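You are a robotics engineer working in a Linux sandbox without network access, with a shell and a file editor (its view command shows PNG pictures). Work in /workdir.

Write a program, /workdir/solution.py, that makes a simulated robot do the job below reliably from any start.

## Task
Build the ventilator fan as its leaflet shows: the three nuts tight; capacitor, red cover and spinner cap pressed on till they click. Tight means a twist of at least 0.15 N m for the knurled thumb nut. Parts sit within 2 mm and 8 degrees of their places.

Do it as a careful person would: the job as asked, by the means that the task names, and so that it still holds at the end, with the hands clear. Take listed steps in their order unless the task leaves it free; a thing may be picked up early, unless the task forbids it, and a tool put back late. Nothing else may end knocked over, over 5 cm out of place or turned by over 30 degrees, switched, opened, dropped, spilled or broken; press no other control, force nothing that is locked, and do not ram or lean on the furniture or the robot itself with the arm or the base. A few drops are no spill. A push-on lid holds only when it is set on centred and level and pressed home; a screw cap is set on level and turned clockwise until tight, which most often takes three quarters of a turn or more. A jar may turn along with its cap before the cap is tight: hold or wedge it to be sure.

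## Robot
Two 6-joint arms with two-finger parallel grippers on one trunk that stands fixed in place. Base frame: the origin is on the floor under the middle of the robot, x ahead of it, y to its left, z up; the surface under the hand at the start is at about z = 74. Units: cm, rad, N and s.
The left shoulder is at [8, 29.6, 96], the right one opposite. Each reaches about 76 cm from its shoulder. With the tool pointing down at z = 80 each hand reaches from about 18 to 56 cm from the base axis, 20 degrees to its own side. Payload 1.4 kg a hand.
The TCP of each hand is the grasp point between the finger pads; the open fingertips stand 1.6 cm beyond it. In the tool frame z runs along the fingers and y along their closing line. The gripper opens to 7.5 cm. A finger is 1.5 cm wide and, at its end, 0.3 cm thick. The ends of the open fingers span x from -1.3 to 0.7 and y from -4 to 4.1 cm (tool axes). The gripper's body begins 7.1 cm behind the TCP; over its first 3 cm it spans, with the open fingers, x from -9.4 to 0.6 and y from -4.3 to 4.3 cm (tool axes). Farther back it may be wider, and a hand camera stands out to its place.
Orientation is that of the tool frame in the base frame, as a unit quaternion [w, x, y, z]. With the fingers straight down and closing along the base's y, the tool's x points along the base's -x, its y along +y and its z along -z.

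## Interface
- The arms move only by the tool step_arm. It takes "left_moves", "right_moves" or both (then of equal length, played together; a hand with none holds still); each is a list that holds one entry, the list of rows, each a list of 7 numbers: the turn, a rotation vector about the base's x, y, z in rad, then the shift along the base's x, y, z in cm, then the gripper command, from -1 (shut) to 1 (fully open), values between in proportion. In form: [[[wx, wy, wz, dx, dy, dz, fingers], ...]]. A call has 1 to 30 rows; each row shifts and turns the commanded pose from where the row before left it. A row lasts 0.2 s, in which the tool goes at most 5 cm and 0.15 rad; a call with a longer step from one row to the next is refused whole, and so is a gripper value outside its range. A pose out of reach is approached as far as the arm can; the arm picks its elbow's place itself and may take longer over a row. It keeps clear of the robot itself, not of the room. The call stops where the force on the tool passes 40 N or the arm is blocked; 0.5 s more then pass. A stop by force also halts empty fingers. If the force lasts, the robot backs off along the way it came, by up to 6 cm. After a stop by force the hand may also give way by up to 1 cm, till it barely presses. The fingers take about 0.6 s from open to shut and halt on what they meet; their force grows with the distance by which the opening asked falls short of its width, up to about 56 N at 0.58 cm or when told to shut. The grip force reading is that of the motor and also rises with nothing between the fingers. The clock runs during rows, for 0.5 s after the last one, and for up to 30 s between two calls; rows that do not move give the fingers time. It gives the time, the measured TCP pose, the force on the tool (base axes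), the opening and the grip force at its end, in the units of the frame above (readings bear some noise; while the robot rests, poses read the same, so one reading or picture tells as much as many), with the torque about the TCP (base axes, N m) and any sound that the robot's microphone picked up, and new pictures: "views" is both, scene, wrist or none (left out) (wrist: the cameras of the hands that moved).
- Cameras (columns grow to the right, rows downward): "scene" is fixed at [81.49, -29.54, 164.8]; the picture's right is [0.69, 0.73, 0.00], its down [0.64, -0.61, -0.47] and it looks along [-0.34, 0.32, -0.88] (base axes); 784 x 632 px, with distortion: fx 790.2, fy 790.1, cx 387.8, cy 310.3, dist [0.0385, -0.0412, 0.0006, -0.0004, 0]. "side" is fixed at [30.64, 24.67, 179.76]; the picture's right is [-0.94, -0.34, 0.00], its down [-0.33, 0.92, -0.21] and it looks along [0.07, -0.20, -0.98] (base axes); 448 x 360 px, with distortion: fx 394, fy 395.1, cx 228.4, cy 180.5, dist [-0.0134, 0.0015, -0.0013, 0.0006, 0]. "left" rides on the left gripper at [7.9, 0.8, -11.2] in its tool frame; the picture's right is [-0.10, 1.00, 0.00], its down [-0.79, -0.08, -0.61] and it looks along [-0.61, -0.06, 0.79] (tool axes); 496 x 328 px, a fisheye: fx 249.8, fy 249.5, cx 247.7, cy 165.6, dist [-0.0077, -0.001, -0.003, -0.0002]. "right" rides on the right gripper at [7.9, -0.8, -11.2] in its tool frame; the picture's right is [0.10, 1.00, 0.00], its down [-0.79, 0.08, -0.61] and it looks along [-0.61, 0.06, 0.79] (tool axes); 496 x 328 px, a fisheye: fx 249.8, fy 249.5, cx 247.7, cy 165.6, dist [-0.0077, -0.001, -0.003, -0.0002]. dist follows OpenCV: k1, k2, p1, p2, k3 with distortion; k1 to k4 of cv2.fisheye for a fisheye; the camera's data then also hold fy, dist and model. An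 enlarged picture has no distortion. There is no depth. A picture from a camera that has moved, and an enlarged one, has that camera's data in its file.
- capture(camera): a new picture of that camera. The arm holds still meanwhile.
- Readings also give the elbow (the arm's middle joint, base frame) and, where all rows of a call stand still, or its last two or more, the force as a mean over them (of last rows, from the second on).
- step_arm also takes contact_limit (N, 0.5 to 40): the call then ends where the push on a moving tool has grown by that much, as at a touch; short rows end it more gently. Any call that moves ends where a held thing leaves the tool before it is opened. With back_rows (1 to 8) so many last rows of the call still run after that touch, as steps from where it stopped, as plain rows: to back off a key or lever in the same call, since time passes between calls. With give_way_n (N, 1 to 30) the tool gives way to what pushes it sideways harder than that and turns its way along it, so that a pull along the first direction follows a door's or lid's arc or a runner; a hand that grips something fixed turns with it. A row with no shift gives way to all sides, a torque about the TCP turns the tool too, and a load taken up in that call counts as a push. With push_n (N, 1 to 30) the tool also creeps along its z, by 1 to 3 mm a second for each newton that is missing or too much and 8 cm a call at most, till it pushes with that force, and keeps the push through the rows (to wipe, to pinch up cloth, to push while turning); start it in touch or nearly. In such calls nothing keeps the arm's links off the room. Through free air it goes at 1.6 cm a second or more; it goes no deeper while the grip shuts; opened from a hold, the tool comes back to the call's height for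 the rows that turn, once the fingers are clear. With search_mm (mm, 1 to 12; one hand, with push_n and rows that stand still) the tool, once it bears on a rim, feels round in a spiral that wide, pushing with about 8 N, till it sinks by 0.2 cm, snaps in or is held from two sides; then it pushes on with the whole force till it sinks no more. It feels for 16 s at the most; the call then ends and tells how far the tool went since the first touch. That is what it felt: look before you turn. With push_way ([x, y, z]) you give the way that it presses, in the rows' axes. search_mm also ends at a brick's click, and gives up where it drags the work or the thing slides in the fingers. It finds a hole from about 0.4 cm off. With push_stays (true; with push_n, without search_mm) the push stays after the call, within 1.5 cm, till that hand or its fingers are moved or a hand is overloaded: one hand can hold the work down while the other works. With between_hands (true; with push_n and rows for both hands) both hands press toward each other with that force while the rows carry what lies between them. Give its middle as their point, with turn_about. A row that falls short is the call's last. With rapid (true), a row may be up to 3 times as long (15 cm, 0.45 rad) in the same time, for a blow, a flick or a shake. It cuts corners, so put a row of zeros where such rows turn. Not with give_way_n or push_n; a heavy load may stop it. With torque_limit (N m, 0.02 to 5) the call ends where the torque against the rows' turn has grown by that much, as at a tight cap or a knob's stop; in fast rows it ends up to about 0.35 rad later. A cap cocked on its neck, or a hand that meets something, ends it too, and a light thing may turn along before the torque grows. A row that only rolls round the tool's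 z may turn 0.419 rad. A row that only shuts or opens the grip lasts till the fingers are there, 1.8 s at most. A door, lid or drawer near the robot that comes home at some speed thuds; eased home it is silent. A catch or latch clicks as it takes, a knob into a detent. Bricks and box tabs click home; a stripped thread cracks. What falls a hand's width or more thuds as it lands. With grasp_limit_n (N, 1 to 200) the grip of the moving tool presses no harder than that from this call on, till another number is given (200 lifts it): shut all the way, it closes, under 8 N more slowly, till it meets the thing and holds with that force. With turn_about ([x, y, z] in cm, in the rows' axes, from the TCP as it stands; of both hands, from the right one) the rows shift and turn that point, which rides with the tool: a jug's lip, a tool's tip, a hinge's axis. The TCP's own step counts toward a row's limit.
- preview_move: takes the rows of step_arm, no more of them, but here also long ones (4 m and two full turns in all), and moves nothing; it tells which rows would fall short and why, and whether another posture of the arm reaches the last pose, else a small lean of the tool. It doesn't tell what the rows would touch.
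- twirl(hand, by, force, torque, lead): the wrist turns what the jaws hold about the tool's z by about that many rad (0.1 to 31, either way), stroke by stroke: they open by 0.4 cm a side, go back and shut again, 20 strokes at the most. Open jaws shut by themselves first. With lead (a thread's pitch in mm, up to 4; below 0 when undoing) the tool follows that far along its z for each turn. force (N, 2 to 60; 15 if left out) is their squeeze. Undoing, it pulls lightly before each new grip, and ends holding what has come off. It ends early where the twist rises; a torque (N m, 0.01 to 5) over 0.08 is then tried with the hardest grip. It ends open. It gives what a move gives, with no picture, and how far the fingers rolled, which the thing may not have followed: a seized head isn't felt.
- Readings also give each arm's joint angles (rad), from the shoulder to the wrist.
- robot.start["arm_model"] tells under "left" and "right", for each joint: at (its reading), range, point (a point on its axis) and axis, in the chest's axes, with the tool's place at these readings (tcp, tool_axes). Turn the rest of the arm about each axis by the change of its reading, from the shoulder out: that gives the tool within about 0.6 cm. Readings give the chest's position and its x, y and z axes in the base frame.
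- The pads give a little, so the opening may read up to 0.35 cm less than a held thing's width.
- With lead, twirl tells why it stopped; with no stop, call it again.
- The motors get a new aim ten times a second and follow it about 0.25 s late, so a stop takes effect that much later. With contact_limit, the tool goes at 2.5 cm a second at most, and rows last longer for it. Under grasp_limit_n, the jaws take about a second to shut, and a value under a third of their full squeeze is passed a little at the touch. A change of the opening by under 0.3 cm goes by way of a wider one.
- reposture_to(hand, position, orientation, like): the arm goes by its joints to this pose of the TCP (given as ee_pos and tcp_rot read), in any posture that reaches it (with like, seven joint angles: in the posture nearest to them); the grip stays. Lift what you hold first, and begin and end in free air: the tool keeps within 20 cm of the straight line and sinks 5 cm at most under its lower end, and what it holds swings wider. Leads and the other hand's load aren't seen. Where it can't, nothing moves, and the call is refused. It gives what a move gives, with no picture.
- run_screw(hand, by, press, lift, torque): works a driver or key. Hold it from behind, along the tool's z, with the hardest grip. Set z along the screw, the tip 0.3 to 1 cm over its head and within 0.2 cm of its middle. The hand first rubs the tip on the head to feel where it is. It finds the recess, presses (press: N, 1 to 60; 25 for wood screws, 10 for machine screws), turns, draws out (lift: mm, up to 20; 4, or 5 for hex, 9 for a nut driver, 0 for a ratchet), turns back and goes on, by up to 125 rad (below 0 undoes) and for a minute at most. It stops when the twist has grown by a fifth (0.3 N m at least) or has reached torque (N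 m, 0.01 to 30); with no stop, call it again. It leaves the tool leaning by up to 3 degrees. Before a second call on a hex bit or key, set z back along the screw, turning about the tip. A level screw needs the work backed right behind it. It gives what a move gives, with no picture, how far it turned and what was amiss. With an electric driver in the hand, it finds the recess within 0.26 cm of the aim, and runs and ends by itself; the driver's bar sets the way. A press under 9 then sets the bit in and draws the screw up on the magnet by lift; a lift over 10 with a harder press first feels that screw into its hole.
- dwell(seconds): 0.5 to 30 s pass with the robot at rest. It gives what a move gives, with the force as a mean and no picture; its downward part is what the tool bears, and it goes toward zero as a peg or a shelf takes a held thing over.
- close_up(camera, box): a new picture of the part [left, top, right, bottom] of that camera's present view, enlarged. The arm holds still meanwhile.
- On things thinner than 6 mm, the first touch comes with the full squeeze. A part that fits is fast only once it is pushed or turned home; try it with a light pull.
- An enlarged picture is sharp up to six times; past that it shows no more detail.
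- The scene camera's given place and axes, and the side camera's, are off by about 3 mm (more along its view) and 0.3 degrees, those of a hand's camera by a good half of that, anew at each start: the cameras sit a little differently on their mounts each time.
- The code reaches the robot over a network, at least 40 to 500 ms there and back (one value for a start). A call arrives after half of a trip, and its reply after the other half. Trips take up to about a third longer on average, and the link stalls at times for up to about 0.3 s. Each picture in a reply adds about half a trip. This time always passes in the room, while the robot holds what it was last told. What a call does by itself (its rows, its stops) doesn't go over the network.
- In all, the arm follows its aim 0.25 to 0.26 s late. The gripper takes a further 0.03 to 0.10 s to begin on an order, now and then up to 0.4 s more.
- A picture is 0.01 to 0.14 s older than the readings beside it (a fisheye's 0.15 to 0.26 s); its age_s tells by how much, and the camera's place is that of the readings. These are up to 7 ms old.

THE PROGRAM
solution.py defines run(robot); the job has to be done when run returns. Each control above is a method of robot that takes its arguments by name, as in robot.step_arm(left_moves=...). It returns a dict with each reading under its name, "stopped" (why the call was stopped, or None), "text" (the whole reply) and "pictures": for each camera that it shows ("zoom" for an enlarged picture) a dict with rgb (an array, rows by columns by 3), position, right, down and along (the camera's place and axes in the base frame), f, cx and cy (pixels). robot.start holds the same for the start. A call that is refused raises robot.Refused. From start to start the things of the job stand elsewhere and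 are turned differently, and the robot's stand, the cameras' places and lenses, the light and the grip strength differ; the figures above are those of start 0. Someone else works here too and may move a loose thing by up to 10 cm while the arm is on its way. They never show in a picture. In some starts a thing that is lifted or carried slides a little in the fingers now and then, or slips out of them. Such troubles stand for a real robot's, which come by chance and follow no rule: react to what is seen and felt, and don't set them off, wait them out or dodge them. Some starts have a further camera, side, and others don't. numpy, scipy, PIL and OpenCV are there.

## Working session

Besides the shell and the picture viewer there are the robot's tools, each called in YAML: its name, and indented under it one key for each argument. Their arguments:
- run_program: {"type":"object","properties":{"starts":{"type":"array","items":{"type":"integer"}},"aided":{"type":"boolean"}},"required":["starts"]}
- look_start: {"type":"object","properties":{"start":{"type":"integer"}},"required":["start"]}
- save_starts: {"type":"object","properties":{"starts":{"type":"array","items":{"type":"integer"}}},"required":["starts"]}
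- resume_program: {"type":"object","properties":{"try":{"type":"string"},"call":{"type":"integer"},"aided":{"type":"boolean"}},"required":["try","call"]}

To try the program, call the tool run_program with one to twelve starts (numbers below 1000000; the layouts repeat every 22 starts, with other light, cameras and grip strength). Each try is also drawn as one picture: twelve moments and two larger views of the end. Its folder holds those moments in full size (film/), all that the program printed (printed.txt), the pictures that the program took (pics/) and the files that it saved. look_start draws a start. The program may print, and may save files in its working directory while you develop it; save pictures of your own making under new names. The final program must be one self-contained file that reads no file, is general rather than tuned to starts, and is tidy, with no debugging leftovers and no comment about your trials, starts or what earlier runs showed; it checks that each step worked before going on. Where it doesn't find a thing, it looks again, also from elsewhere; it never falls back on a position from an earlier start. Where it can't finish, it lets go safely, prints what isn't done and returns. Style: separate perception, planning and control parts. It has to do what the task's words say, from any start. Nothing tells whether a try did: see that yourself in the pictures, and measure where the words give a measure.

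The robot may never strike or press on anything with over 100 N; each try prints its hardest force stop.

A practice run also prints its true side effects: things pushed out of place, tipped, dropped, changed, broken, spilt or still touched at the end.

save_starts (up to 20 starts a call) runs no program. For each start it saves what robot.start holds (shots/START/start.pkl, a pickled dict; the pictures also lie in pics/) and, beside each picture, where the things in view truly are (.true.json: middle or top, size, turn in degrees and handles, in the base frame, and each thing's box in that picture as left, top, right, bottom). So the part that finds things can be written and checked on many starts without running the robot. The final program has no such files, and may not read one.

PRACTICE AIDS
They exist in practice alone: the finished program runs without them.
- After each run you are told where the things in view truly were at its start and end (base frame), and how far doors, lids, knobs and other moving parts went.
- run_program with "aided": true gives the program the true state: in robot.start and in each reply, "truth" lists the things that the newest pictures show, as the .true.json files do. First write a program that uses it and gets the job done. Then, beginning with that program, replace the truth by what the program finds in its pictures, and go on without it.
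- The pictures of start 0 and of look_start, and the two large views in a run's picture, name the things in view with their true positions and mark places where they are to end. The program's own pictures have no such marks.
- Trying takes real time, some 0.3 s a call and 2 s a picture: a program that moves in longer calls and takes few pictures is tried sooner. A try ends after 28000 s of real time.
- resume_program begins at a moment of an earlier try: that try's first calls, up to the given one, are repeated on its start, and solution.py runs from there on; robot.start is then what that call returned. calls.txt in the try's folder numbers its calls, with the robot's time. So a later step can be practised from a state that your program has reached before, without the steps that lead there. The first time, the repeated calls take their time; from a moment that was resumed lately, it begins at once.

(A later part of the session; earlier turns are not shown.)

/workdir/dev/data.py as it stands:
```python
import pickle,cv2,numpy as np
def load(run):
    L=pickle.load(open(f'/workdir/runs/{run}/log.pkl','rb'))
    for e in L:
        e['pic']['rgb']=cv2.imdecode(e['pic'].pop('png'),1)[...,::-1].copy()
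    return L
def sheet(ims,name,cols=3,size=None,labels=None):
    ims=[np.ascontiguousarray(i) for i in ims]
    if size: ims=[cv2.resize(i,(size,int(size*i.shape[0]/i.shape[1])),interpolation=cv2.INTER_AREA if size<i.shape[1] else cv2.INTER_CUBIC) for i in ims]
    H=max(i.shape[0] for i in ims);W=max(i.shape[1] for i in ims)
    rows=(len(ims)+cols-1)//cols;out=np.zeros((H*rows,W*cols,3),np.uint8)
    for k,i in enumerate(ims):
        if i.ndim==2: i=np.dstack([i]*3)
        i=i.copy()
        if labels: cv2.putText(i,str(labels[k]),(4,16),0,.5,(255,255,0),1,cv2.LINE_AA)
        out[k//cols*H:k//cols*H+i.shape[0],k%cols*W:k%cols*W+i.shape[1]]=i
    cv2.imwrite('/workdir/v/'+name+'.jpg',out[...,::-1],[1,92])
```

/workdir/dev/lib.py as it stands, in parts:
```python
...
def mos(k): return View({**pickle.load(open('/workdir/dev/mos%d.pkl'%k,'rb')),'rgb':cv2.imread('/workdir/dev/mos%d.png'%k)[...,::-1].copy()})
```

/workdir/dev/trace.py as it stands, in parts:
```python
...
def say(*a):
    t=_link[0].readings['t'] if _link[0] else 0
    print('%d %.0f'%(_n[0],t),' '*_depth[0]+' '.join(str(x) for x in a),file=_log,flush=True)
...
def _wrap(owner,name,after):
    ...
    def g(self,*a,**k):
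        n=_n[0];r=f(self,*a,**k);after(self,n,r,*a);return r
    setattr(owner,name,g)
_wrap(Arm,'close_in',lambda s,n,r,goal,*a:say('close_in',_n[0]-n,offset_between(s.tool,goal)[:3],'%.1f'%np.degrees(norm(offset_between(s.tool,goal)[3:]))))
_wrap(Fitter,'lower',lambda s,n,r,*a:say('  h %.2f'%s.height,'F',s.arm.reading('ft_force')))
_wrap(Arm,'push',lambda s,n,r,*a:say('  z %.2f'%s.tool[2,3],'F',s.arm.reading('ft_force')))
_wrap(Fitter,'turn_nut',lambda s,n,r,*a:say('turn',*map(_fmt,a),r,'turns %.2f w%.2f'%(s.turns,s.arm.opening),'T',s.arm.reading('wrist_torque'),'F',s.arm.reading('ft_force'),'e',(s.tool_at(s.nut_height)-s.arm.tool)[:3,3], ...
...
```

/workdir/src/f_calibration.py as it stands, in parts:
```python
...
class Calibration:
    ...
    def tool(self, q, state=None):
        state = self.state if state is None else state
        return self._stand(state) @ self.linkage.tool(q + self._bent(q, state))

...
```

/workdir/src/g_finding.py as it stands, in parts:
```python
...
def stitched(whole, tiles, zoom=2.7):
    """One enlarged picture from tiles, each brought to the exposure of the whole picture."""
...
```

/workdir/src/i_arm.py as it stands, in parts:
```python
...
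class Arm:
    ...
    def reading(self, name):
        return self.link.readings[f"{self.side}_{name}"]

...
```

```bash
cd /workdir && cat src/d_parts.py; for k in 110 114 115 117 118 119 121 122 123 125 128 116; do echo "== $k"; grep -E "room|SETBACK|sweep|reconsider|  take|^[0-9]+ [0-9]+ +take" runs/012_start$k/trace.txt | cut -c1-420 | grep -v "^.*room" ; grep room runs/012_start$k/trace.txt | sed 's/.*missing/missing/' ; done
```

```text
# ======================================================================================
# Models: the fan's parts. Each has its origin in the middle of its underside
# ======================================================================================

STUDS = [4.8 * np.array([np.cos(a), np.sin(a)]) for a in np.radians([-90, 30, 150])]
CLIP, HOLDER, ROTOR_FOOT = (-6.2, -4.8), (5.8, -5.2), 1.13


def sleeve(bore, radius, low, high, colour, x=0.0, y=0.0, chamfer=0.0, **options):
    profile = [(bore, low), (radius, low), (radius, high), (bore, high)]
    if chamfer:
        profile[2:] = [(radius, high), (bore + chamfer, high), (bore, high - chamfer)]
    return Lathe(profile, colour, x, y, **options)


def ears(low, high, bore, colour):
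    solids = []
    for x, y in STUDS:
        solids.append(sleeve(bore, 0.75, low, high, colour, x, y))
        solids.append(Box((1.2, 1.1, high - low), (0.8 * x, 0.8 * y, (low + high) / 2), colour,
                          np.arctan2(y, x), weight=0))
    return solids


class Kind:
    """What all things of one sort share.

    patch is what catches the eye: its colour, its width and the height of its middle. period is the turn
    about z after which they look the same (0 for any turn). bands are the places for the fingers: the
    width there, and from which height to which.
    """

    def __init__(self, name, solids, patch, period=0.0, bands=(), two_ended=False):
        self.name, self.solids, self.patch = name, solids, patch
        self.period, self.bands, self.two_ended = period, bands, two_ended
        self.outline = Body(solids).outline()
        self.height, self.radius = self.outline[:, 2].max(), norm(self.outline[:, :2]).max()
        self.middle = EZ * self.height / 2
        self.cloud = np.vstack([solid.cloud() for solid in solids])


FRAME = Kind("frame", [
    Box((17, 15, 0.3), (0, 0, 0.55), "plate", bevel=0.08),
    Box((5.0, 1.6, 0.01), (0, 5.83, 0.705), "white"),
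    Lathe([(2.75, 0.7), (3.34, 0.7), (3.34, 2.85), (3.03, 2.85), (3.03, 2.4), (2.75, 2.4)], "grey", blind=[0]),
    sleeve(1.54, 2.75, 0.7, 0.9, "grey", blind=[0, 1]),
    Lathe([(1.21, 0.7), (1.54, 0.7), (1.54, 1.79), (1.29, 1.79), (1.21, 1.71)], "grey", blind=[0, 1]),
    sleeve(0.58, 1.21, 0.7, 1.2, "grey", blind=[0, 1]),
    sleeve(1.28, 1.53, 0.7, 2.1, "black", *CLIP, chamfer=0.13),
    Box((3.18, 2.2, 0.97), (*HOLDER, 1.185), "brown", bevel=0.03),
    Box((2.48, 1.3, 0.01), (*HOLDER, 1.675), "brown"),
    *ears(0.7, 1.4, 0.0, "grey"),
    *(Lathe([(0, 1.4), (0.22, 1.4), (0.22, 6.55), (0.1, 6.7), (0, 6.7)], "steel", *stud) for stud in STUDS),
    sleeve(0, 0.5, 0, 0.4, "grey", weight=0),
], ("grey", 6.7, 1.8), 2 * np.pi, [(6.7, 1.3, 2.85)])
BOARD = Kind("board", [
    Box((27.05, 16.25, 1.2), (0, 0, 0.6), "wood", bevel=0.1),
    sleeve(0.48, 1.58, 1.2, 2.05, "brown", 10.5),
    *(sleeve(0, 0.2, 1.2, 2.7, "steel", 5.1, y) for y in (-5.4, 0, 5.4)),
    *(sleeve(0, 0.22, 1.2, 1.7, "steel", *at) for at in ((-5.7, -5.4), (-5.7, 0), (-5.7, 5.4), (-0.3, 5.4))),
], ("wood", 20, 1.0), 2 * np.pi)
LEAFLET = Kind("leaflet", [
    Sheet([(0, -21, 0), (0, 21, 0), (15.3, 21, 25.7), (15.3, -21, 25.7), (0, -21, 0)], "white"),
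    Sheet([(0, -21, 0), (19.5, -21, 0), (19.5, 21, 0), (0, 21, 0)], "white"),
], ("white", 35, 13), 2 * np.pi)
CAPACITOR = Kind("capacitor", [
    Lathe([(0, 0), (1.26, 0), (1.26, 2.1), (1.26, 3.9), (1.26, 4.83), (1.12, 5.0), (0, 5.0)],
          ["white", "blank", "print", "white", "white", "white", "white"], blind=[2, 3]),
], ("white", 3.2, 2.5), bands=[(2.5, 2.2, 4.8)])
FUSE = Kind("fuse carrier", [
    Box((2.4, 1.2, 2.0), (0, 0, 1.0), "blank", bevel=0.1),
    Box((1.7, 0.8, 0.1), (0, 0, 1.95), "print", weight=0),
], ("white", 2.2, 1.0), np.pi, [((2.4, 1.2), 0.85, 2.0)])
COVER = Kind("red cover", [
    Box((3.9, 2.9, 3.1), (0, 0, 1.55), "red", bevel=0.25),
], ("red", 4.0, 1.55), np.pi, [((3.9, 2.9), 1.0, 2.9)])
TUBE = Kind("tube", [
    sleeve(0.27, 0.6, 0, 4.0, "black", chamfer=0.08),
], ("black", 2.0, 2.0), bands=[(1.2, 1.5, 4.0)], two_ended=True)
BEARING = Kind("bearing", [
    Lathe([(0.42, 0), (0.6, 0), (0.95, 0), (1.2, 0), (1.2, 0.75), (1.15, 0.8), (0.95, 0.8), (0.6, 0.8), (0.47, 0.8),
           (0.42, 0.75)], ["steel", "red", "steel", "steel", "steel", "steel", "red", "steel", "steel", "steel"]),
], ("red", 2.2, 0.7), bands=[(2.4, 0.3, 0.8)], two_ended=True)
STATOR = Kind("stator", [
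    sleeve(1.75, 3.0, 0.78, 3.02, "steel"),
    Lathe([(1.9, 3.05), (2.6, 3.05), (2.61, 3.44), (2.5, 3.7), (2.25, 3.8), (2.0, 3.7), (1.89, 3.44)], "copper",
          smooth=range(7), blind=[0, 1]),
    sleeve(1.9, 2.6, 0, 0.75, "copper", weight=0),
], ("copper", 6.0, 3.2), bands=[(6.0, 1.6, 3.0)], two_ended=True)
ROTOR = Kind("rotor", [
    sleeve(0, 0.39, 0, 1.46, "steel", blind=[2]),
    sleeve(0, 1.636, 1.46, 3.47, "steel"),
    sleeve(0, 0.39, 3.47, 6.27, "steel"),
    Lathe([(0, 6.27), (0.288, 6.27), (0.288, 9.9), (0.2, 10), (0, 10)], "steel"),
], ("steel", 3.3, 2.5), bands=[(0.78, 4.7, 6.2), (0.58, 6.7, 9.8)])
SPACER = Kind("nylon spacer", [
    sleeve(0.42, 0.75, 0, 1.0, "white", chamfer=0.06),
], ("white", 1.5, 0.5), bands=[(1.5, 0.25, 1.0)], two_ended=True)
SHIELD = Kind("end shield", [
    sleeve(1.2, 3.35, 0, 1.57, "grey", blind=[0, 3]),
    sleeve(0.57, 1.58, 1.57, 2.75, "grey", blind=[0]),
    *ears(1.25, 1.6, 0.28, "grey"),
], ("grey", 6.7, 1.3), 2 * np.pi / 3, [(3.16, 1.8, 2.75)])
NUT = Kind("nut", [
    Lathe([(0.26, 0), (0.7, 0), (0.7, 0.42), (1.09, 0.42), (1.09, 1.4), (0.26, 1.4)], "brass"),
], ("brass", 2.2, 0.9), bands=[(2.2, 0.45, 1.4)])
COLLAR = Kind("collar", [
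    sleeve(0.315, 0.9, 0, 0.9, "orange", chamfer=0.05),
], ("orange", 1.8, 0.5), bands=[(1.8, 0.2, 0.9)], two_ended=True)
BLADE = [(1.3, -0.58, 0.25), (3.73, -1.73, 0.25), (4.95, -2.12, 0.25), (5.83, -1.6, 0.25), (6.2, 0, 0.7),
         (5.83, 1.6, 1.15), (4.95, 2.12, 1.15), (3.73, 1.73, 1.15), (1.3, 0.58, 1.15)]
PROPELLER = Kind("propeller", [
    Lathe([(0.31, 0), (1.49, 0), (1.49, 2.12), (1.41, 2.2), (0.31, 2.2)], "teal"),
    *(Sheet(carry(upright(0, 0, 0, k * 2 * np.pi / 5), BLADE), "teal") for k in range(5)),
], ("teal", 11.0, 0.9), 2 * np.pi / 5, [(3.0, 1.35, 2.2)])
CAP = Kind("spinner cap", [
    Lathe([(0, 0), (1.1, 0), (1.1, 1.1), (0.89, 1.55), (0.18, 1.98), (0, 1.98)], "white", smooth=[2, 3, 4]),
], ("white", 2.2, 0.9), bands=[(2.2, 0.25, 1.1)])


class Thing(Body):
    """One thing in the room.

    error is how far off its place may be, and rival another pose that would have looked the same.
    fitted are the parts that it bears; misses counts the failed tries to take it.
    """

    def __init__(self, kind, at, error=0.6):
        super().__init__(kind.solids, at)
        self.kind, self.error, self.fitted = kind, error, []
        self.rival, self.doubtful, self.misses = None, False, 0

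    @property
    def middle(self):
        return carry(self.at, self.kind.middle)

    @property
    def tilt(self):
        return angle_between(self.at[:3, 2], EZ)

    def outline(self):
        return carry(self.at, self.kind.outline)

    def move_to(self, at):
        for part in self.fitted:
            part.at = at @ inverse(self.at) @ part.at
        self.at = at


class Step:
    """A part's place on the frame.

    gates are its heights where it meets what guides it in. leans are those that the hand may have, short is
    how far over its seat the fingers may leave it, and rim the opening at which they can press on its top.
    """

    def __init__(self, kind, place, gates, rim, period=0.0, leans=(0.0,), short=0.0, on_shaft=False, clicks=False):
        self.kind, self.place, self.gates = kind, pose(None, place), [gate - place[2] for gate in gates]
        self.rim, self.period, self.leans, self.short = rim, period, leans, short
        self.on_shaft, self.clicks = on_shaft, clicks
        self.fitter, self.done = None, False


def leaflet():
    foot, shoulder, tip = ROTOR_FOOT, ROTOR_FOOT + 6.27, ROTOR_FOOT + 10
    return [
        Step(CAPACITOR, (*CLIP, 0.8), [2.1], 0.6, clicks=True),
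        Step(FUSE, (*HOLDER, 1.1), [1.67], 0.2, np.pi),
        Step(COVER, (*HOLDER, 0.7), [3.1, 1.67], 1.0, np.pi, clicks=True),
        *(Step(TUBE, (*stud, 1.4), [6.7], 0.7, short=0.5) for stud in STUDS),
        Step(BEARING, (0, 0, 1.2), [1.79], 1.5, short=0.5),
        Step(STATOR, (0, 0, 1.62), [2.85, 2.07], 4.3),
        Step(ROTOR, (0, 0, foot), [3.98, 3.2, 2.0], 0.1, leans=degrees(-35, 55)),
        Step(SPACER, (0, 0, foot + 3.47), [tip, shoulder], 1.0, short=1.0, on_shaft=True),
        Step(BEARING, (0, 0, foot + 4.47), [tip, shoulder], 1.5, short=0.5, on_shaft=True),
        Step(SHIELD, (0, 0, 4.17), [tip - 1.4, 5.45], 2.0, 2 * np.pi / 3, on_shaft=True),
        *(Step(NUT, (*stud, 5.77), [6.7], 1.2) for stud in STUDS),
        Step(COLLAR, (0, 0, shoulder), [tip], 1.0, short=0.5, on_shaft=True),
        Step(PROPELLER, (0, 0, shoulder + 0.9), [tip], 1.6, on_shaft=True),
        Step(CAP, (0, 0, shoulder + 3.1), [tip], 0.9, on_shaft=True, clicks=True),
    ]


KIT = [BOARD, FRAME] + [step.kind for step in leaflet()]


== 110
29 57 reconsider rotor[67.7 34.8 74. ]
34 65 sweep [board,frame,capacitor,fuse carrier,red cover,tube,tube,tube,bearing,stator,rotor,nylon spacer,bearing,end shield,nut,nut,nut,collar,propeller,spinner cap]
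34 65  take Siting L frame[49.   5.6 74. ] cost 0.5 tilt5 w6.7 o7.5
51 95  take Fitting L capacitor[33.2 34.1 74. ] cost 0.0 tilt0 w2.5 o4.1
missing []
== 114
29 49 reconsider stator[ 36.4 -30.5  74. ]
31 52 sweep [board,frame,capacitor,fuse carrier,red cover,tube,tube,tube,bearing,stator,rotor,nylon spacer,bearing,end shield,nut,nut,nut,collar,propeller,spinner cap]
31 52  take Siting L frame[31.3 -7.4 74. ] cost 0.2 tilt0 w6.7 o7.5
50 79  take Errand L capacitor[62.2 28.  74. ] cost 1.2 tilt20 w2.5 o4.1
66 102  take Fitting L capacitor[34.9 32.5 74. ] cost 0.1 tilt0 w2.5 o4.1
missing []
== 115
29 58 sweep [board,frame,capacitor,fuse carrier,red cover,tube,tube,tube,bearing,stator,rotor,nylon spacer,bearing,end shield,nut,nut,nut,collar,propeller,spinner cap]
29 58  take Errand R bearing[29.5  0.5 74. ] cost 0.3 tilt0 w2.4 o4.0
46 90  take Siting R frame[44.2 -4.7 74. ] cost 0.2 tilt0 w6.7 o7.5
64 117  take Errand L capacitor[68.5 10.8 74. ] cost 1.6 tilt44 w2.5 o4.1
84 153  take Fitting L capacitor[41.2 38.6 74. ] cost 0.0 tilt0 w2.5 o4.1
missing []
== 117
29 60 sweep [board,frame,capacitor,fuse carrier,red cover,tube,tube,tube,bearing,stator,rotor,nylon spacer,bearing,end shield,nut,nut,nut,collar,propeller,spinner cap]
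38 79  take Errand R bearing[33.7 -1.7 74. ] cost 0.4 tilt0 w2.4 o4.0
55 115  take Errand R nut[ 33.2 -10.3  74. ] cost 0.4 tilt0 w2.2 o3.8
71 140  take Siting R frame[ 46.7 -11.6  74. ] cost 0.3 tilt0 w6.7 o7.5
91 171  take Fitting L capacitor[48.6 10.2 75.2] cost 0.6 tilt0 w2.5 o4.1
missing [capacitor,nut]
== 118
29 55 sweep [board,frame,capacitor,fuse carrier,red cover,tube,tube,tube,bearing,stator,rotor,nylon spacer,bearing,end shield,nut,nut,nut,collar,propeller,spinner cap]
29 55  take Errand R bearing[27.5 -2.2 74. ] cost 0.4 tilt0 w2.4 o4.0
46 79  take Siting R frame[49.7 -5.9 74. ] cost 0.6 tilt10 w6.7 o7.5
67 112  take Errand R capacitor[ 61.3 -21.4  74. ] cost 1.5 tilt24 w2.5 o4.1
83 138  take Fitting R capacitor[ 32. -44.  74.] cost 0.0 tilt0 w2.5 o4.1
missing []
== 119
29 56 sweep [board,frame,capacitor,fuse carrier,red cover,tube,tube,tube,bearing,stator,rotor,nylon spacer,bearing,end shield,nut,nut,nut,collar,propeller,spinner cap]
29 56  take Errand R nut[34.3 -7.3 74. ] cost 0.2 tilt0 w2.2 o3.8
46 86  take Errand R cap[32.8 -3.2 74. ] cost 0.6 tilt0 w2.2 o3.8
62 109  take Errand L bearing[34.2  4.2 74. ] cost 0.5 tilt0 w2.4 o4.0
80 139  take Siting R frame[48.5 -7.3 74. ] cost 0.6 tilt0 w6.7 o7.5
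104 176  take Errand L capacitor[66.  25.6 74. ] cost 2.2 tilt24 w2.5 o4.1
125 210  take Fitting L capacitor[32.4 15.5 74. ] cost 0.0 tilt0 w2.5 o4.1
missing []
== 121
29 50 reconsider carrier[67.1  9.4 74.5] T89
32 57 sweep [board,frame,capacitor,fuse carrier,red cover,tube,tube,tube,bearing,stator,rotor,nylon spacer,bearing,end shield,nut,nut,nut,collar,propeller,spinner cap]
32 57  take Errand R bearing[34.  -6.9 74. ] cost 0.3 tilt0 w2.4 o4.0
50 83  take Siting R frame[49.2 -8.7 74. ] cost 0.5 tilt4 w6.7 o7.5
68 105  take Fitting L capacitor[37.2 18.2 74. ] cost 0.0 tilt0 w2.5 o4.1
missing []
== 122
29 52 reconsider capacitor[66.5 26.6 75.3] T90
32 60 reconsider rotor[43.9 41.4 74. ]
37 62 sweep [board,frame,capacitor,fuse carrier,red cover,tube,tube,tube,bearing,stator,rotor,nylon spacer,bearing,end shield,nut,nut,nut,collar,propeller,spinner cap]
37 62  take Errand R stator[27.7  1.7 74. ] cost 0.3 tilt0 w6.0 o7.5
56 97  take Siting L frame[48.6 -0.5 74. ] cost 0.4 tilt14 w6.7 o7.5
76 126  take Relaying L capacitor[66.2 26.5 75.3] T91 cost 4.6 tilt34 w2.5 o4.1
94 161  take Errand R capacitor[ 44.3 -12.9  75.5] T92 cost 1.5 tilt37 w2.5 o4.1
112 192  take Fitting R capacitor[ 44.1 -20.   74. ] cost 0.3 tilt0 w2.5 o4.1
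missing []
== 123
29 58 reconsider rotor[38.2 -6.7 74. ]
31 61 sweep [board,frame,capacitor,fuse carrier,red cover,tube,tube,tube,bearing,stator,rotor,nylon spacer,bearing,end shield,nut,nut,nut,collar,propeller,spinner cap]
31 61  take Errand R tube[38.6  1.5 74. ] cost 0.3 tilt0 w1.2 o2.8
47 87  take Errand R bearing[33.4  2.3 74. ] cost 0.4 tilt0 w2.4 o4.0
66 117  take Siting R frame[50.2 -6.7 74. ] cost 0.5 tilt10 w6.7 o7.5
84 145  take Fitting L capacitor[34.  16.8 74. ] cost 0.0 tilt0 w2.5 o4.1
missing []
== 125
29 55 reconsider carrier[54.1 25.6 74.5] T89
32 62 reconsider stator[ 34.6 -17.6  74. ]
35 69 sweep [board,frame,capacitor,fuse carrier,red cover,tube,tube,tube,bearing,stator,rotor,nylon spacer,bearing,end shield,nut,nut,nut,collar,propeller,spinner cap]
35 69  take Errand R nut[34.3 -6.5 74. ] cost 0.3 tilt0 w2.2 o3.8
52 94  take Siting R frame[49.3 -7.5 74. ] cost 0.3 tilt5 w6.7 o7.5
69 118  take Errand L capacitor[68.8 13.9 74. ] cost 1.2 tilt39 w2.5 o4.1
87 148  take Fitting L capacitor[45.6 34.  74. ] cost 0.0 tilt0 w2.5 o4.1
missing []
== 128
29 58 reconsider tube[57.3  7.  74.6] T90
34 66 reconsider tube[41.2 24.1 74.6] T89
38 71 reconsider rotor[50.4 27.9 74. ]
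42 76 reconsider bearing[25.1  4.6 74. ]
44 81 sweep [board,frame,capacitor,fuse carrier,red cover,tube,tube,tube,bearing,stator,rotor,nylon spacer,bearing,end shield,nut,nut,nut,collar,propeller,spinner cap]
44 81  take Siting R frame[48.1 -4.1 74. ] cost 0.3 tilt9 w6.7 o7.5
64 112  take Errand R capacitor[ 61.3 -17.9  74. ] cost 0.8 tilt24 w2.5 o4.1
81 137  take Fitting R capacitor[ 38.1 -24.5  74. ] cost 0.0 tilt0 w2.5 o4.1
missing []
== 116
22 5   SETBACK the frame is not to be seen
32 5   SETBACK the frame is not to be seen
42 5   SETBACK the frame is not to be seen
52 5   SETBACK the frame is not to be seen
62 5   SETBACK the frame is not to be seen
72 5   SETBACK the frame is not to be seen
82 5   SETBACK the frame is not to be seen
92 5   SETBACK the frame is not to be seen
102 5   SETBACK the frame is not to be seen
112 5   SETBACK the frame is not to be seen
122 5   SETBACK the frame is not to be seen
missing [frame,nut]
missing [frame,nut]
missing [frame,nut]
missing [frame,nut]
missing [frame,nut]
missing [frame,nut]
missing [frame,nut]
missing [frame,nut]
missing [frame,nut]
missing [frame,nut]
missing [frame,nut]
missing [frame,nut]
```

```bash
cd /workdir && ls runs/012_start116/pics | head -30; cat runs/012_start116/trace.txt | head -8 | cut -c1-600; cat dev/lib.py; cat dev/tfind.py; cat dev/tf.sh
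```

```text
000_left.json
000_left.png
000_right.json
000_right.png
000_scene.json
000_scene.png
000_side.json
000_side.png
004_scene.json
004_scene.png
005_zoom.json
005_zoom.png
006_zoom.json
006_zoom.png
007_zoom.json
007_zoom.png
008_zoom.json
008_zoom.png
009_zoom.json
009_zoom.png
010_zoom.json
010_zoom.png
011_zoom.json
011_zoom.png
012_zoom.json
012_zoom.png
013_zoom.json
013_zoom.png
014_scene.json
014_scene.png
0 0 survey
12 5  fit leaflet s0.56 sh0.88 d [-1.97 -4.87  0.  ] [ 0.  -0.  -0.4] chi3
12 5 room board[52.4 14.8 73.9] leaflet[ 71.4 -14.   74. ] propeller[57.8 -7.9 74. ] shield[ 48.3 -32.8  74. ] stator[ 31.6 -28.7  74. ] tube[ 54.1 -18.6  74. ] nut[56.3 25.8 74. ] tube[64.3 13.1 75.2] tube[47.1 25.5 74. ] nut[60.8 29.5 74. ] collar[51.6  3.2 74. ] bearing[47.1  2.8 74. ] capacitor[44.1 23.7 74. ] cap[57.1 11.6 75.2] cover[ 35.9 -39.3  73.9] bearing[63.6  2.6 74. ] carrier[50.1 29.  73.9] rotor[64.3 24.1 74. ] spacer[ 36.8 -10.   74.8] T90? missing [frame,nut]
12 5 recover 
12 5  find_frame False
12 5   survey
22 5   room board[52.4 14.8 73.9] leaflet[ 71.4 -14.   74. ] propeller[57.8 -7.9 74. ] shield[ 48.3 -32.8  74. ] stator[ 31.6 -28.7  74. ] tube[ 54.1 -18.6  74. ] nut[56.3 25.8 74. ] tube[64.3 13.1 75.2] tube[47.1 25.5 74. ] nut[60.8 29.5 74. ] collar[51.6  3.2 74. ] bearing[47.1  2.8 74. ] capacitor[44.1 23.7 74. ] cap[57.1 11.6 75.2] cover[ 35.9 -39.3  73.9] bearing[63.6  2.6 74. ] carrier[50.1 29.  73.9] rotor[64.3 24.1 74. ] spacer[ 36.8 -10.   74.8] T90? missing [frame,nut]
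22 5   SETBACK the frame is not to be seen
import glob,sys
sys.path.insert(0,'/workdir/dev')
for _f in sorted(glob.glob('/workdir/src/*.py')): exec(compile(open(_f).read(),_f,'exec'))
from data import *
import json,time,os
np.set_printoptions(precision=2,suppress=True,linewidth=170,legacy='1.25')
KINDS={'frame':FRAME,'tube':TUBE,'bearing':BEARING,'stator':STATOR,'rotor':ROTOR,'spacer':SPACER,'shield':SHIELD,'collar':COLLAR,'propeller':PROPELLER,'carrier':FUSE,'nut':NUT}
def true_things(tr):
    return [Thing(KINDS[t['name'].split()[-1]],upright(*t['centre'][:2],t['foot_top_z'][0],np.radians(t['yaw']))) for t in tr if t['name'].split()[-1] in KINDS]
def shot(st): return json.load(open(f'/workdir/shots/{st%22}/pics/000_scene.true.json'))['things']
def draw(view,bodies,others=(),crop=True,up=2):
    im=cv2.resize(view.rgb,None,fx=up,fy=up,interpolation=cv2.INTER_CUBIC) if up!=1 else view.rgb.copy();allp=[]
    for b in bodies:
        e=Edges(view,b,others);_,px,_=e.in_picture(b.at);allp.append(px)
        for p,w in zip(px,e.weights): cv2.circle(im,tuple(np.round(((p+.5)*up-.5)*16).astype(int).tolist()),12,(0,255,0) if w>.6 else (255,0,255),-1,cv2.LINE_AA,4)
    px=np.vstack(allp) if allp else []
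    if crop and len(px):
        c=(px.min(0)+px.max(0))/2*up;h=((px.max(0)-px.min(0)).max()/2+15)*up
        im=cv2.getRectSubPix(im,(int(2*h),int(2*h)),tuple(c))
    return im
RUNS={**{k:'005_start%d'%k for k in (0,2,3,4,10,17)},**{k:'011_start%d'%k for k in (1,6,7,11,14,15,18,19)}}
def mosaic(k):
    L=load(RUNS[k]);return stitched([e for e in L if e['tag']=='full'][0]['pic'],[e['pic'] for e in L if e['tag']=='tile'])
def crop(view,point,half):
    c=view.project(point);h=int(half*view.scale(point));lo=np.clip(np.round(c).astype(int)-h,0,view.size-8);hi=np.clip(lo+2*h,0,view.size)
    return View(dict(rgb=np.ascontiguousarray(view.rgb[lo[1]:hi[1],lo[0]:hi[0]]),f=view.f,cx=view.centre[0]-lo[0],cy=view.centre[1]-lo[1]),view.at)
import pickle
def mos(k): return View({**pickle.load(open('/workdir/dev/mos%d.pkl'%k,'rb')),'rgb':cv2.imread('/workdir/dev/mos%d.png'%k)[...,::-1].copy()})
exec(open('/workdir/dev/lib.py').read())
ALL=[s.kind for s in leaflet()]
def missing(room,kinds):
    w=list(kinds)
    for t in room.things:
        if t.kind in w: w.remove(t.kind)
    return w
def detect(v,verbose=False):
    room=Room();F=Finder(v,room);log=[]
    for kinds,tilts,least,spare in (([BOARD,FRAME],[0],.15,2),([PROPELLER,SHIELD,STATOR],[0],.15,2),([k for k in ALL if k is not FUSE],[0],.33,10),(ALL,[0,90,180],.18,5),(ALL,[30,60,120,150],.16,1)):
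        t=time.time();F.find(missing(room,kinds),tilts,least,spare);log+=[(len(tilts),*x) for x in F.log]
        if BOARD in kinds: F.find_leaflet(room.of_kind(BOARD)[0])
        if verbose: print('  pass %.1f s'%(time.time()-t),end='')
    return room,log
if __name__=='__main__':
    out={}
    for k in ([int(a) for a in sys.argv[1:]] or sorted(RUNS)):
        v=mos(k);print(k,end=' ');room,log=detect(v,True);print(' missing',[m.name for m in missing(room,[BOARD,FRAME]+ALL)]);T=shot(k);line=[];off=(room.of_kind(FRAME)[0].middle-T[0]['centre'])*[1,1,0]
        for th in room.things:
            c=[t for t in T if KINDS.get(t['name'].split()[-1]) is th.kind];s='%s %.2f'%(th.kind.name.split()[-1][:5],th.merit)+(' T%d'%np.degrees(th.tilt) if th.tilt>.1 else '')
            if c:
                t=min(c,key=lambda t:norm(np.array(t['centre'])-th.middle));d=th.middle-t['centre']-off;
                if norm(d)>1.5 or abs(d[2])>.45 or abs(t['tilt']-np.degrees(th.tilt))>12: s+=' !!BAD %s true %s T%d'%(d,t['centre'],t['tilt'])
            line.append(s)
        print('   ',' | '.join(line));rej=sorted([(m,t.kind.name,t.middle.round(0),n) for n,t,m,p in log if t is not None and all(norm(t.middle-o.middle)>1.5 or o.kind is not t.kind for o in room.things)],key=lambda x:-x[0])[:3];print('    rej',*['%.2f %s %s;'%r[:3] for r in rej])
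        pickle.dump([(t.kind.name,t.at) for t in room.things],open('/workdir/dev/found%d.pkl'%k,'wb'))
        im=draw(v,room.things,crop=False,up=1);px=v.project(np.vstack([t.outline() for t in room.things if t.kind is not LEAFLET]));lo=np.maximum(px.min(0)-40,0).astype(int);hi=(px.max(0)+40).astype(int);cv2.imwrite('/workdir/v/f%d.jpg'%k,im[lo[1]:hi[1],lo[0]:hi[0],::-1])
cd /workdir; export OPENBLAS_NUM_THREADS=1
(python dev/tfind.py 0 1 2 3 4 6 7 > /tmp/o1 & python dev/tfind.py 10 11 14 15 17 18 19 > /tmp/o2; wait); cat /tmp/o1 /tmp/o2 | python -c "
import sys,re
for l in sys.stdin:
    if '|' in l: print('   ',' | '.join(x.strip() for x in l.split('|') if 'BAD' in x or ' T' in x or float(x.split()[1])<.25))
    elif 'rej' not in l: print(l.rstrip().replace('pass',''),end='')"
```

```bash
cd /workdir && export OPENBLAS_NUM_THREADS=1 && cat runs/012_start116/pics/005_zoom.json | head -c 900; echo; python - <<'E'
import re
s=open('dev/trace.py').read()
s=s.replace("say('  z %.2f'%s.tool[2,3],'F',s.arm.reading('ft_force'))","say('  z %.2f'%s.tool[2,3],'F',s.reading('ft_force'))")
s=s.replace("        n=_n[0];r=f(self,*a,**k);after(self,n,r,*a);return r","        n=_n[0];r=f(self,*a,**k)\n        try: after(self,n,r,*a)\n        except Exception as e: say('trace error',name,repr(e)[:100])\n        return r")
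s+='''
_run=run
def run(robot):
    try: _run(robot)
    except Exception:
        import traceback
        tb=traceback.format_exc();say(tb);print('CRASH',tb[-300:])
'''
open('dev/trace.py','w').write(s)
E
cat >> dev/lib.py <<'E'
def pic(path):
    j=json.load(open(path+'.json'));j=j.get('camera',j) if isinstance(j.get('camera'),dict) else j
    return {**j,'rgb':cv2.imread(path+'.png')[...,::-1].copy()}
def survey_mosaic(run,which=0):
    fs=sorted(glob.glob('/workdir/runs/%s/pics/*_scene.png'%run))[1:];n=int(os.path.basename(fs[which])[:3])
    return stitched(pic(fs[which][:-4]),[pic('/workdir/runs/%s/pics/%03d_zoom'%(run,n+i)) for i in range(1,10)])
def save_mos(k,m):
    cv2.imwrite('/workdir/dev/mos%d.png'%k,m['rgb'][...,::-1]);pickle.dump({a:b for a,b in m.items() if a!='rgb'},open('/workdir/dev/mos%d.pkl'%k,'wb'))
E
python - <<'E'
exec(open('/workdir/dev/lib.py').read())
for k in (110,114,115,116,117,118,119,121,122,123,125,128): save_mos(k,survey_mosaic('012_start%d'%k))
v=mos(116);cv2.imwrite('v/a.jpg',cv2.resize(v.rgb[...,::-1],None,fx=.55,fy=.55,interpolation=cv2.INTER_AREA))
E
```

```text
{"position": [16.05, -54.53, 164.29], "right": [0.9035, -0.4286, 0.0], "down": [-0.3614, -0.7617, -0.5378], "along": [0.2305, 0.4859, -0.8431], "f": 1780.7, "cx": 1041.8, "cy": 837.4, "age_s": 0.094}
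```

View /workdir/v/a.jpg

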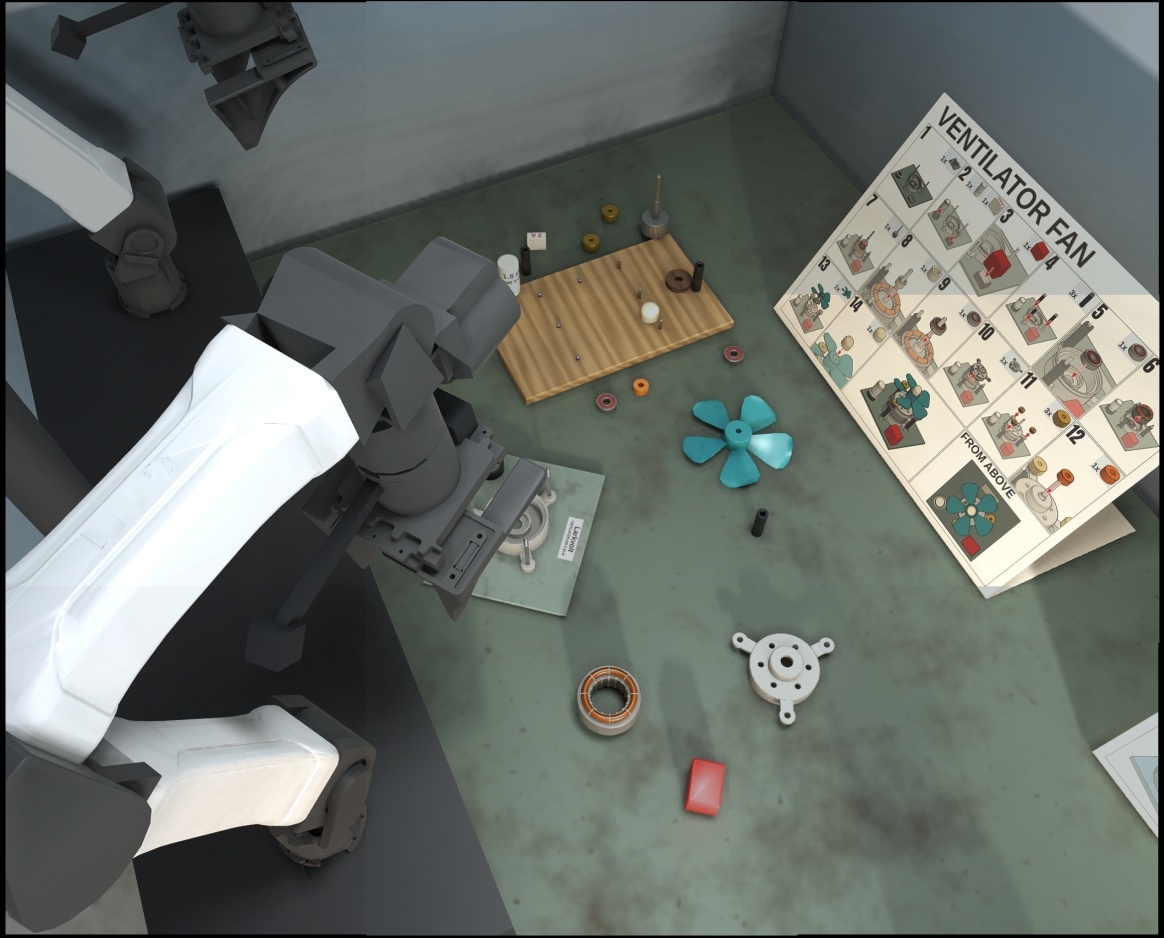

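```bash
cd /workdir && python - <<'E'
import json,glob
for k in range(20):
    j=json.load(open(f'shots/{k}/pics/000_scene.json'));print(k,j['position'],j['along'],round(j['f']))
for d in sorted(glob.glob('runs/01[12]*')):
    j=json.load(open(d+'/pics/000_scene.json'));k=int(d.split('start')[1]);print(k,k%22,j['position'],end=' | ')
E
cat src/c_robot.py
```

```text
0 [81.49, -29.54, 164.8] [-0.3415, 0.323, -0.8827] 790
1 [61.0, -106.6, 166.74] [-0.1089, 0.7392, -0.6646] 850
2 [19.56, -72.0, 145.96] [0.3118, 0.7091, -0.6325] 708
3 [64.82, -60.36, 156.72] [-0.1641, 0.543, -0.8235] 724
4 [78.21, 31.45, 164.91] [-0.3733, -0.3591, -0.8554] 619
5 [73.29, -62.9, 153.56] [-0.284, 0.6142, -0.7363] 687
6 [79.52, -73.24, 135.07] [-0.3855, 0.7264, -0.569] 743
7 [72.9, -59.43, 158.62] [-0.244, 0.5138, -0.8225] 639
8 [3.22, -78.72, 137.53] [0.3575, 0.751, -0.5552] 709
9 [32.16, -73.94, 141.56] [0.1985, 0.7504, -0.6305] 810
10 [52.51, -67.42, 141.16] [-0.0888, 0.7602, -0.6436] 650
11 [43.18, -64.9, 159.45] [0.0021, 0.5926, -0.8055] 647
12 [81.16, -52.12, 147.85] [-0.3705, 0.5954, -0.7129] 656
13 [80.18, -51.9, 158.05] [-0.3103, 0.4852, -0.8175] 648
14 [57.36, -63.87, 155.47] [-0.121, 0.5843, -0.8025] 704
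15 [-1.16, -105.06, 162.73] [0.2971, 0.7475, -0.5942] 850
16 [67.36, -85.79, 182.29] [-0.1519, 0.6142, -0.7744] 850
17 [77.81, -94.83, 166.53] [-0.2252, 0.7054, -0.6721] 850
18 [30.9, -58.72, 164.1] [0.1199, 0.5402, -0.8329] 745
19 [82.71, 28.31, 159.87] [-0.363, -0.3834, -0.8493] 727
0 0 [81.49, -29.54, 164.8] | 1 1 [61.0, -106.6, 166.74] | 11 11 [43.18, -64.9, 159.45] | 14 14 [57.36, -63.87, 155.47] | 15 15 [-1.16, -105.06, 162.73] | 18 18 [30.9, -58.72, 164.1] | 19 19 [82.71, 28.31, 159.87] | 22 0 [77.24, -52.7, 152.47] | 44 0 [82.5, -31.17, 163.44] | 6 6 [79.52, -73.24, 135.07] | 66 0 [73.35, -58.63, 149.16] | 7 7 [72.9, -59.43, 158.62] | 110 0 [67.71, -66.84, 142.79] | 114 4 [68.16, -68.88, 148.97] | 115 5 [29.14, -55.9, 167.31] | 116 6 [16.05, -54.53, 164.29] | 117 7 [81.7, 27.81, 163.41] | 118 8 [26.81, -84.39, 139.75] | 119 9 [69.85, -68.22, 139.91] | 121 11 [51.34, -83.51, 135.05] | 122 12 [79.05, -56.87, 144.33] | 123 13 [70.82, -71.36, 145.36] | 125 15 [24.13, -77.93, 149.06] | 128 18 [30.03, -62.25, 161.23] | # ======================================================================================
# Models: the arms and their grippers
# ======================================================================================

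SIDES = {"left": 1.0, "right": -1.0}
LOWEST = np.array([-2.583, -1.535, 0.3, -1.535, 0.035, -2.059])
HIGHEST = np.array([3.019, 2.059, 3.054, 1.535, 3.106, 2.059])
UPPER_ARM, FOREARM, WRIST, HAND = 26.4, np.array([24.5, 0, 6.0]), 7.4, np.array([4.4, 0, 16.63])
DOWN = np.diag([-1.0, 1, -1])
FINGERTIP, WIDEST = 1.6, 7.5


def tool_turn(heading, tilt=0.0):
    """Fingers that close level and lean from straight down toward a heading."""
    return rot([0, 0, heading]) @ rot([0, -tilt, 0]) @ DOWN


class Linkage:
    """The six joints of one arm."""

    def __init__(self, side, chest):
        self.sign = SIDES[side]
        self.base = np.array(chest) + [6, 30 * self.sign, 0]

    def chain(self, q):
        """The tool's pose, and a point on each joint's axis."""
        swivel = rot([0, 0, -self.sign * q[0]])
        shoulder = self.base + 2 * swivel[:, 0]
        elbow = shoulder + swivel @ [UPPER_ARM * np.sin(q[1]), 0, UPPER_ARM * np.cos(q[1])]
        wrist = elbow + swivel @ rot([0, q[1] + q[2] - np.pi / 2, 0]) @ FOREARM
        turn = swivel @ rot([0, q[1] + q[2] + q[3] - np.pi, 0])
        knuckle = wrist - WRIST * turn[:, 2]
        turn = turn @ rot([self.sign * (q[4] - np.pi / 2), 0, 0]) @ rot([0, 0, self.sign * q[5]]) @ DOWN
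        return pose(turn, knuckle + turn @ HAND), np.array([self.base, shoulder, elbow, wrist, knuckle])

    def tool(self, q):
        return self.chain(q)[0]

    def joints(self, tool):
        """The joint angles for a pose of the tool, whatever their limits; None if it is too far."""
        x, y, z = tool[:3, 3] - tool[:3, :3] @ HAND - self.base
        swivel = np.arctan2(y, x)
        turn = rot([0, 0, -swivel]) @ tool[:3, :3] @ DOWN
        pitch, roll = np.arctan2(turn[0, 2], turn[2, 2]), np.arctan2(turn[1, 0], turn[1, 1])
        lean = -np.arcsin(np.clip(turn[1, 2], -1, 1))
        out, up, lower = np.hypot(x, y) - 2 + WRIST * np.sin(pitch), z + WRIST * np.cos(pitch), norm(FOREARM)
        cosine = (out ** 2 + up ** 2 - UPPER_ARM ** 2 - lower ** 2) / (2 * UPPER_ARM * lower)
        if abs(cosine) > 1:
            return None
        bend = np.arccos(cosine)
        shoulder = np.arctan2(out, up) - np.arctan2(lower * np.sin(bend), UPPER_ARM + lower * cosine)
        elbow = bend + np.arctan2(FOREARM[2], FOREARM[0])
        return np.array([-self.sign * swivel, shoulder, elbow, pitch - shoulder - elbow + np.pi,
                         np.pi / 2 + self.sign * lean, self.sign * roll])

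    def loads(self, q):
        """Roughly the torques of the arm's own weight on its three level joints, in N m."""
        tool, points = self.chain(q)
        out = unit(points[1] - points[0])
        masses = np.array([points[2], points[3], (points[4] + tool[:3, 3]) / 2]) @ out
        return np.array([0.1 * (masses[k:] - points[k + 1] @ out).sum() for k in range(3)])


def limit_margin(q):
    return min((q - LOWEST).min(), (HIGHEST - q).min())


FINGER_SECTIONS = [(FINGERTIP, -0.55, 0.22), (-1.1, -3.2, 0.65), (-3.9, -6.0, 2.1), (-5.0, -9.4, 2.8),
                   (-6.6, -9.4, 2.8)]
PALM = [Box((10.2, 9.2, 2.4), (-4.5, 0, -7.8), weight=0), Box((7, 6, 14), (-5, 0, -16), weight=0)]
CAMERA_MOUNT = [Box((10, 2, 1.2), (3.5, 0, -12.2), weight=0),
                Hull([(x, y, z) for x, z in ((8.9, -10.4), (6.9, -12), (10.4, -12.4), (8.4, -13.9)) for y in (-2, 2)])]


@functools.cache
def finger_solids(tenths):
    """Both fingers at an opening in mm; each section gives z, the least x and the thickness."""
    return [Hull([(x, side * (tenths / 20 + y), z) for z, least, thickness in pair
                  for x in (least, 0.6) for y in (0, thickness)])
            for pair in itertools.pairwise(FINGER_SECTIONS) for side in (-1, 1)]


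def gripper_body(tool, opening):
    return Body(finger_solids(round(10 * opening)) + PALM, tool)
```

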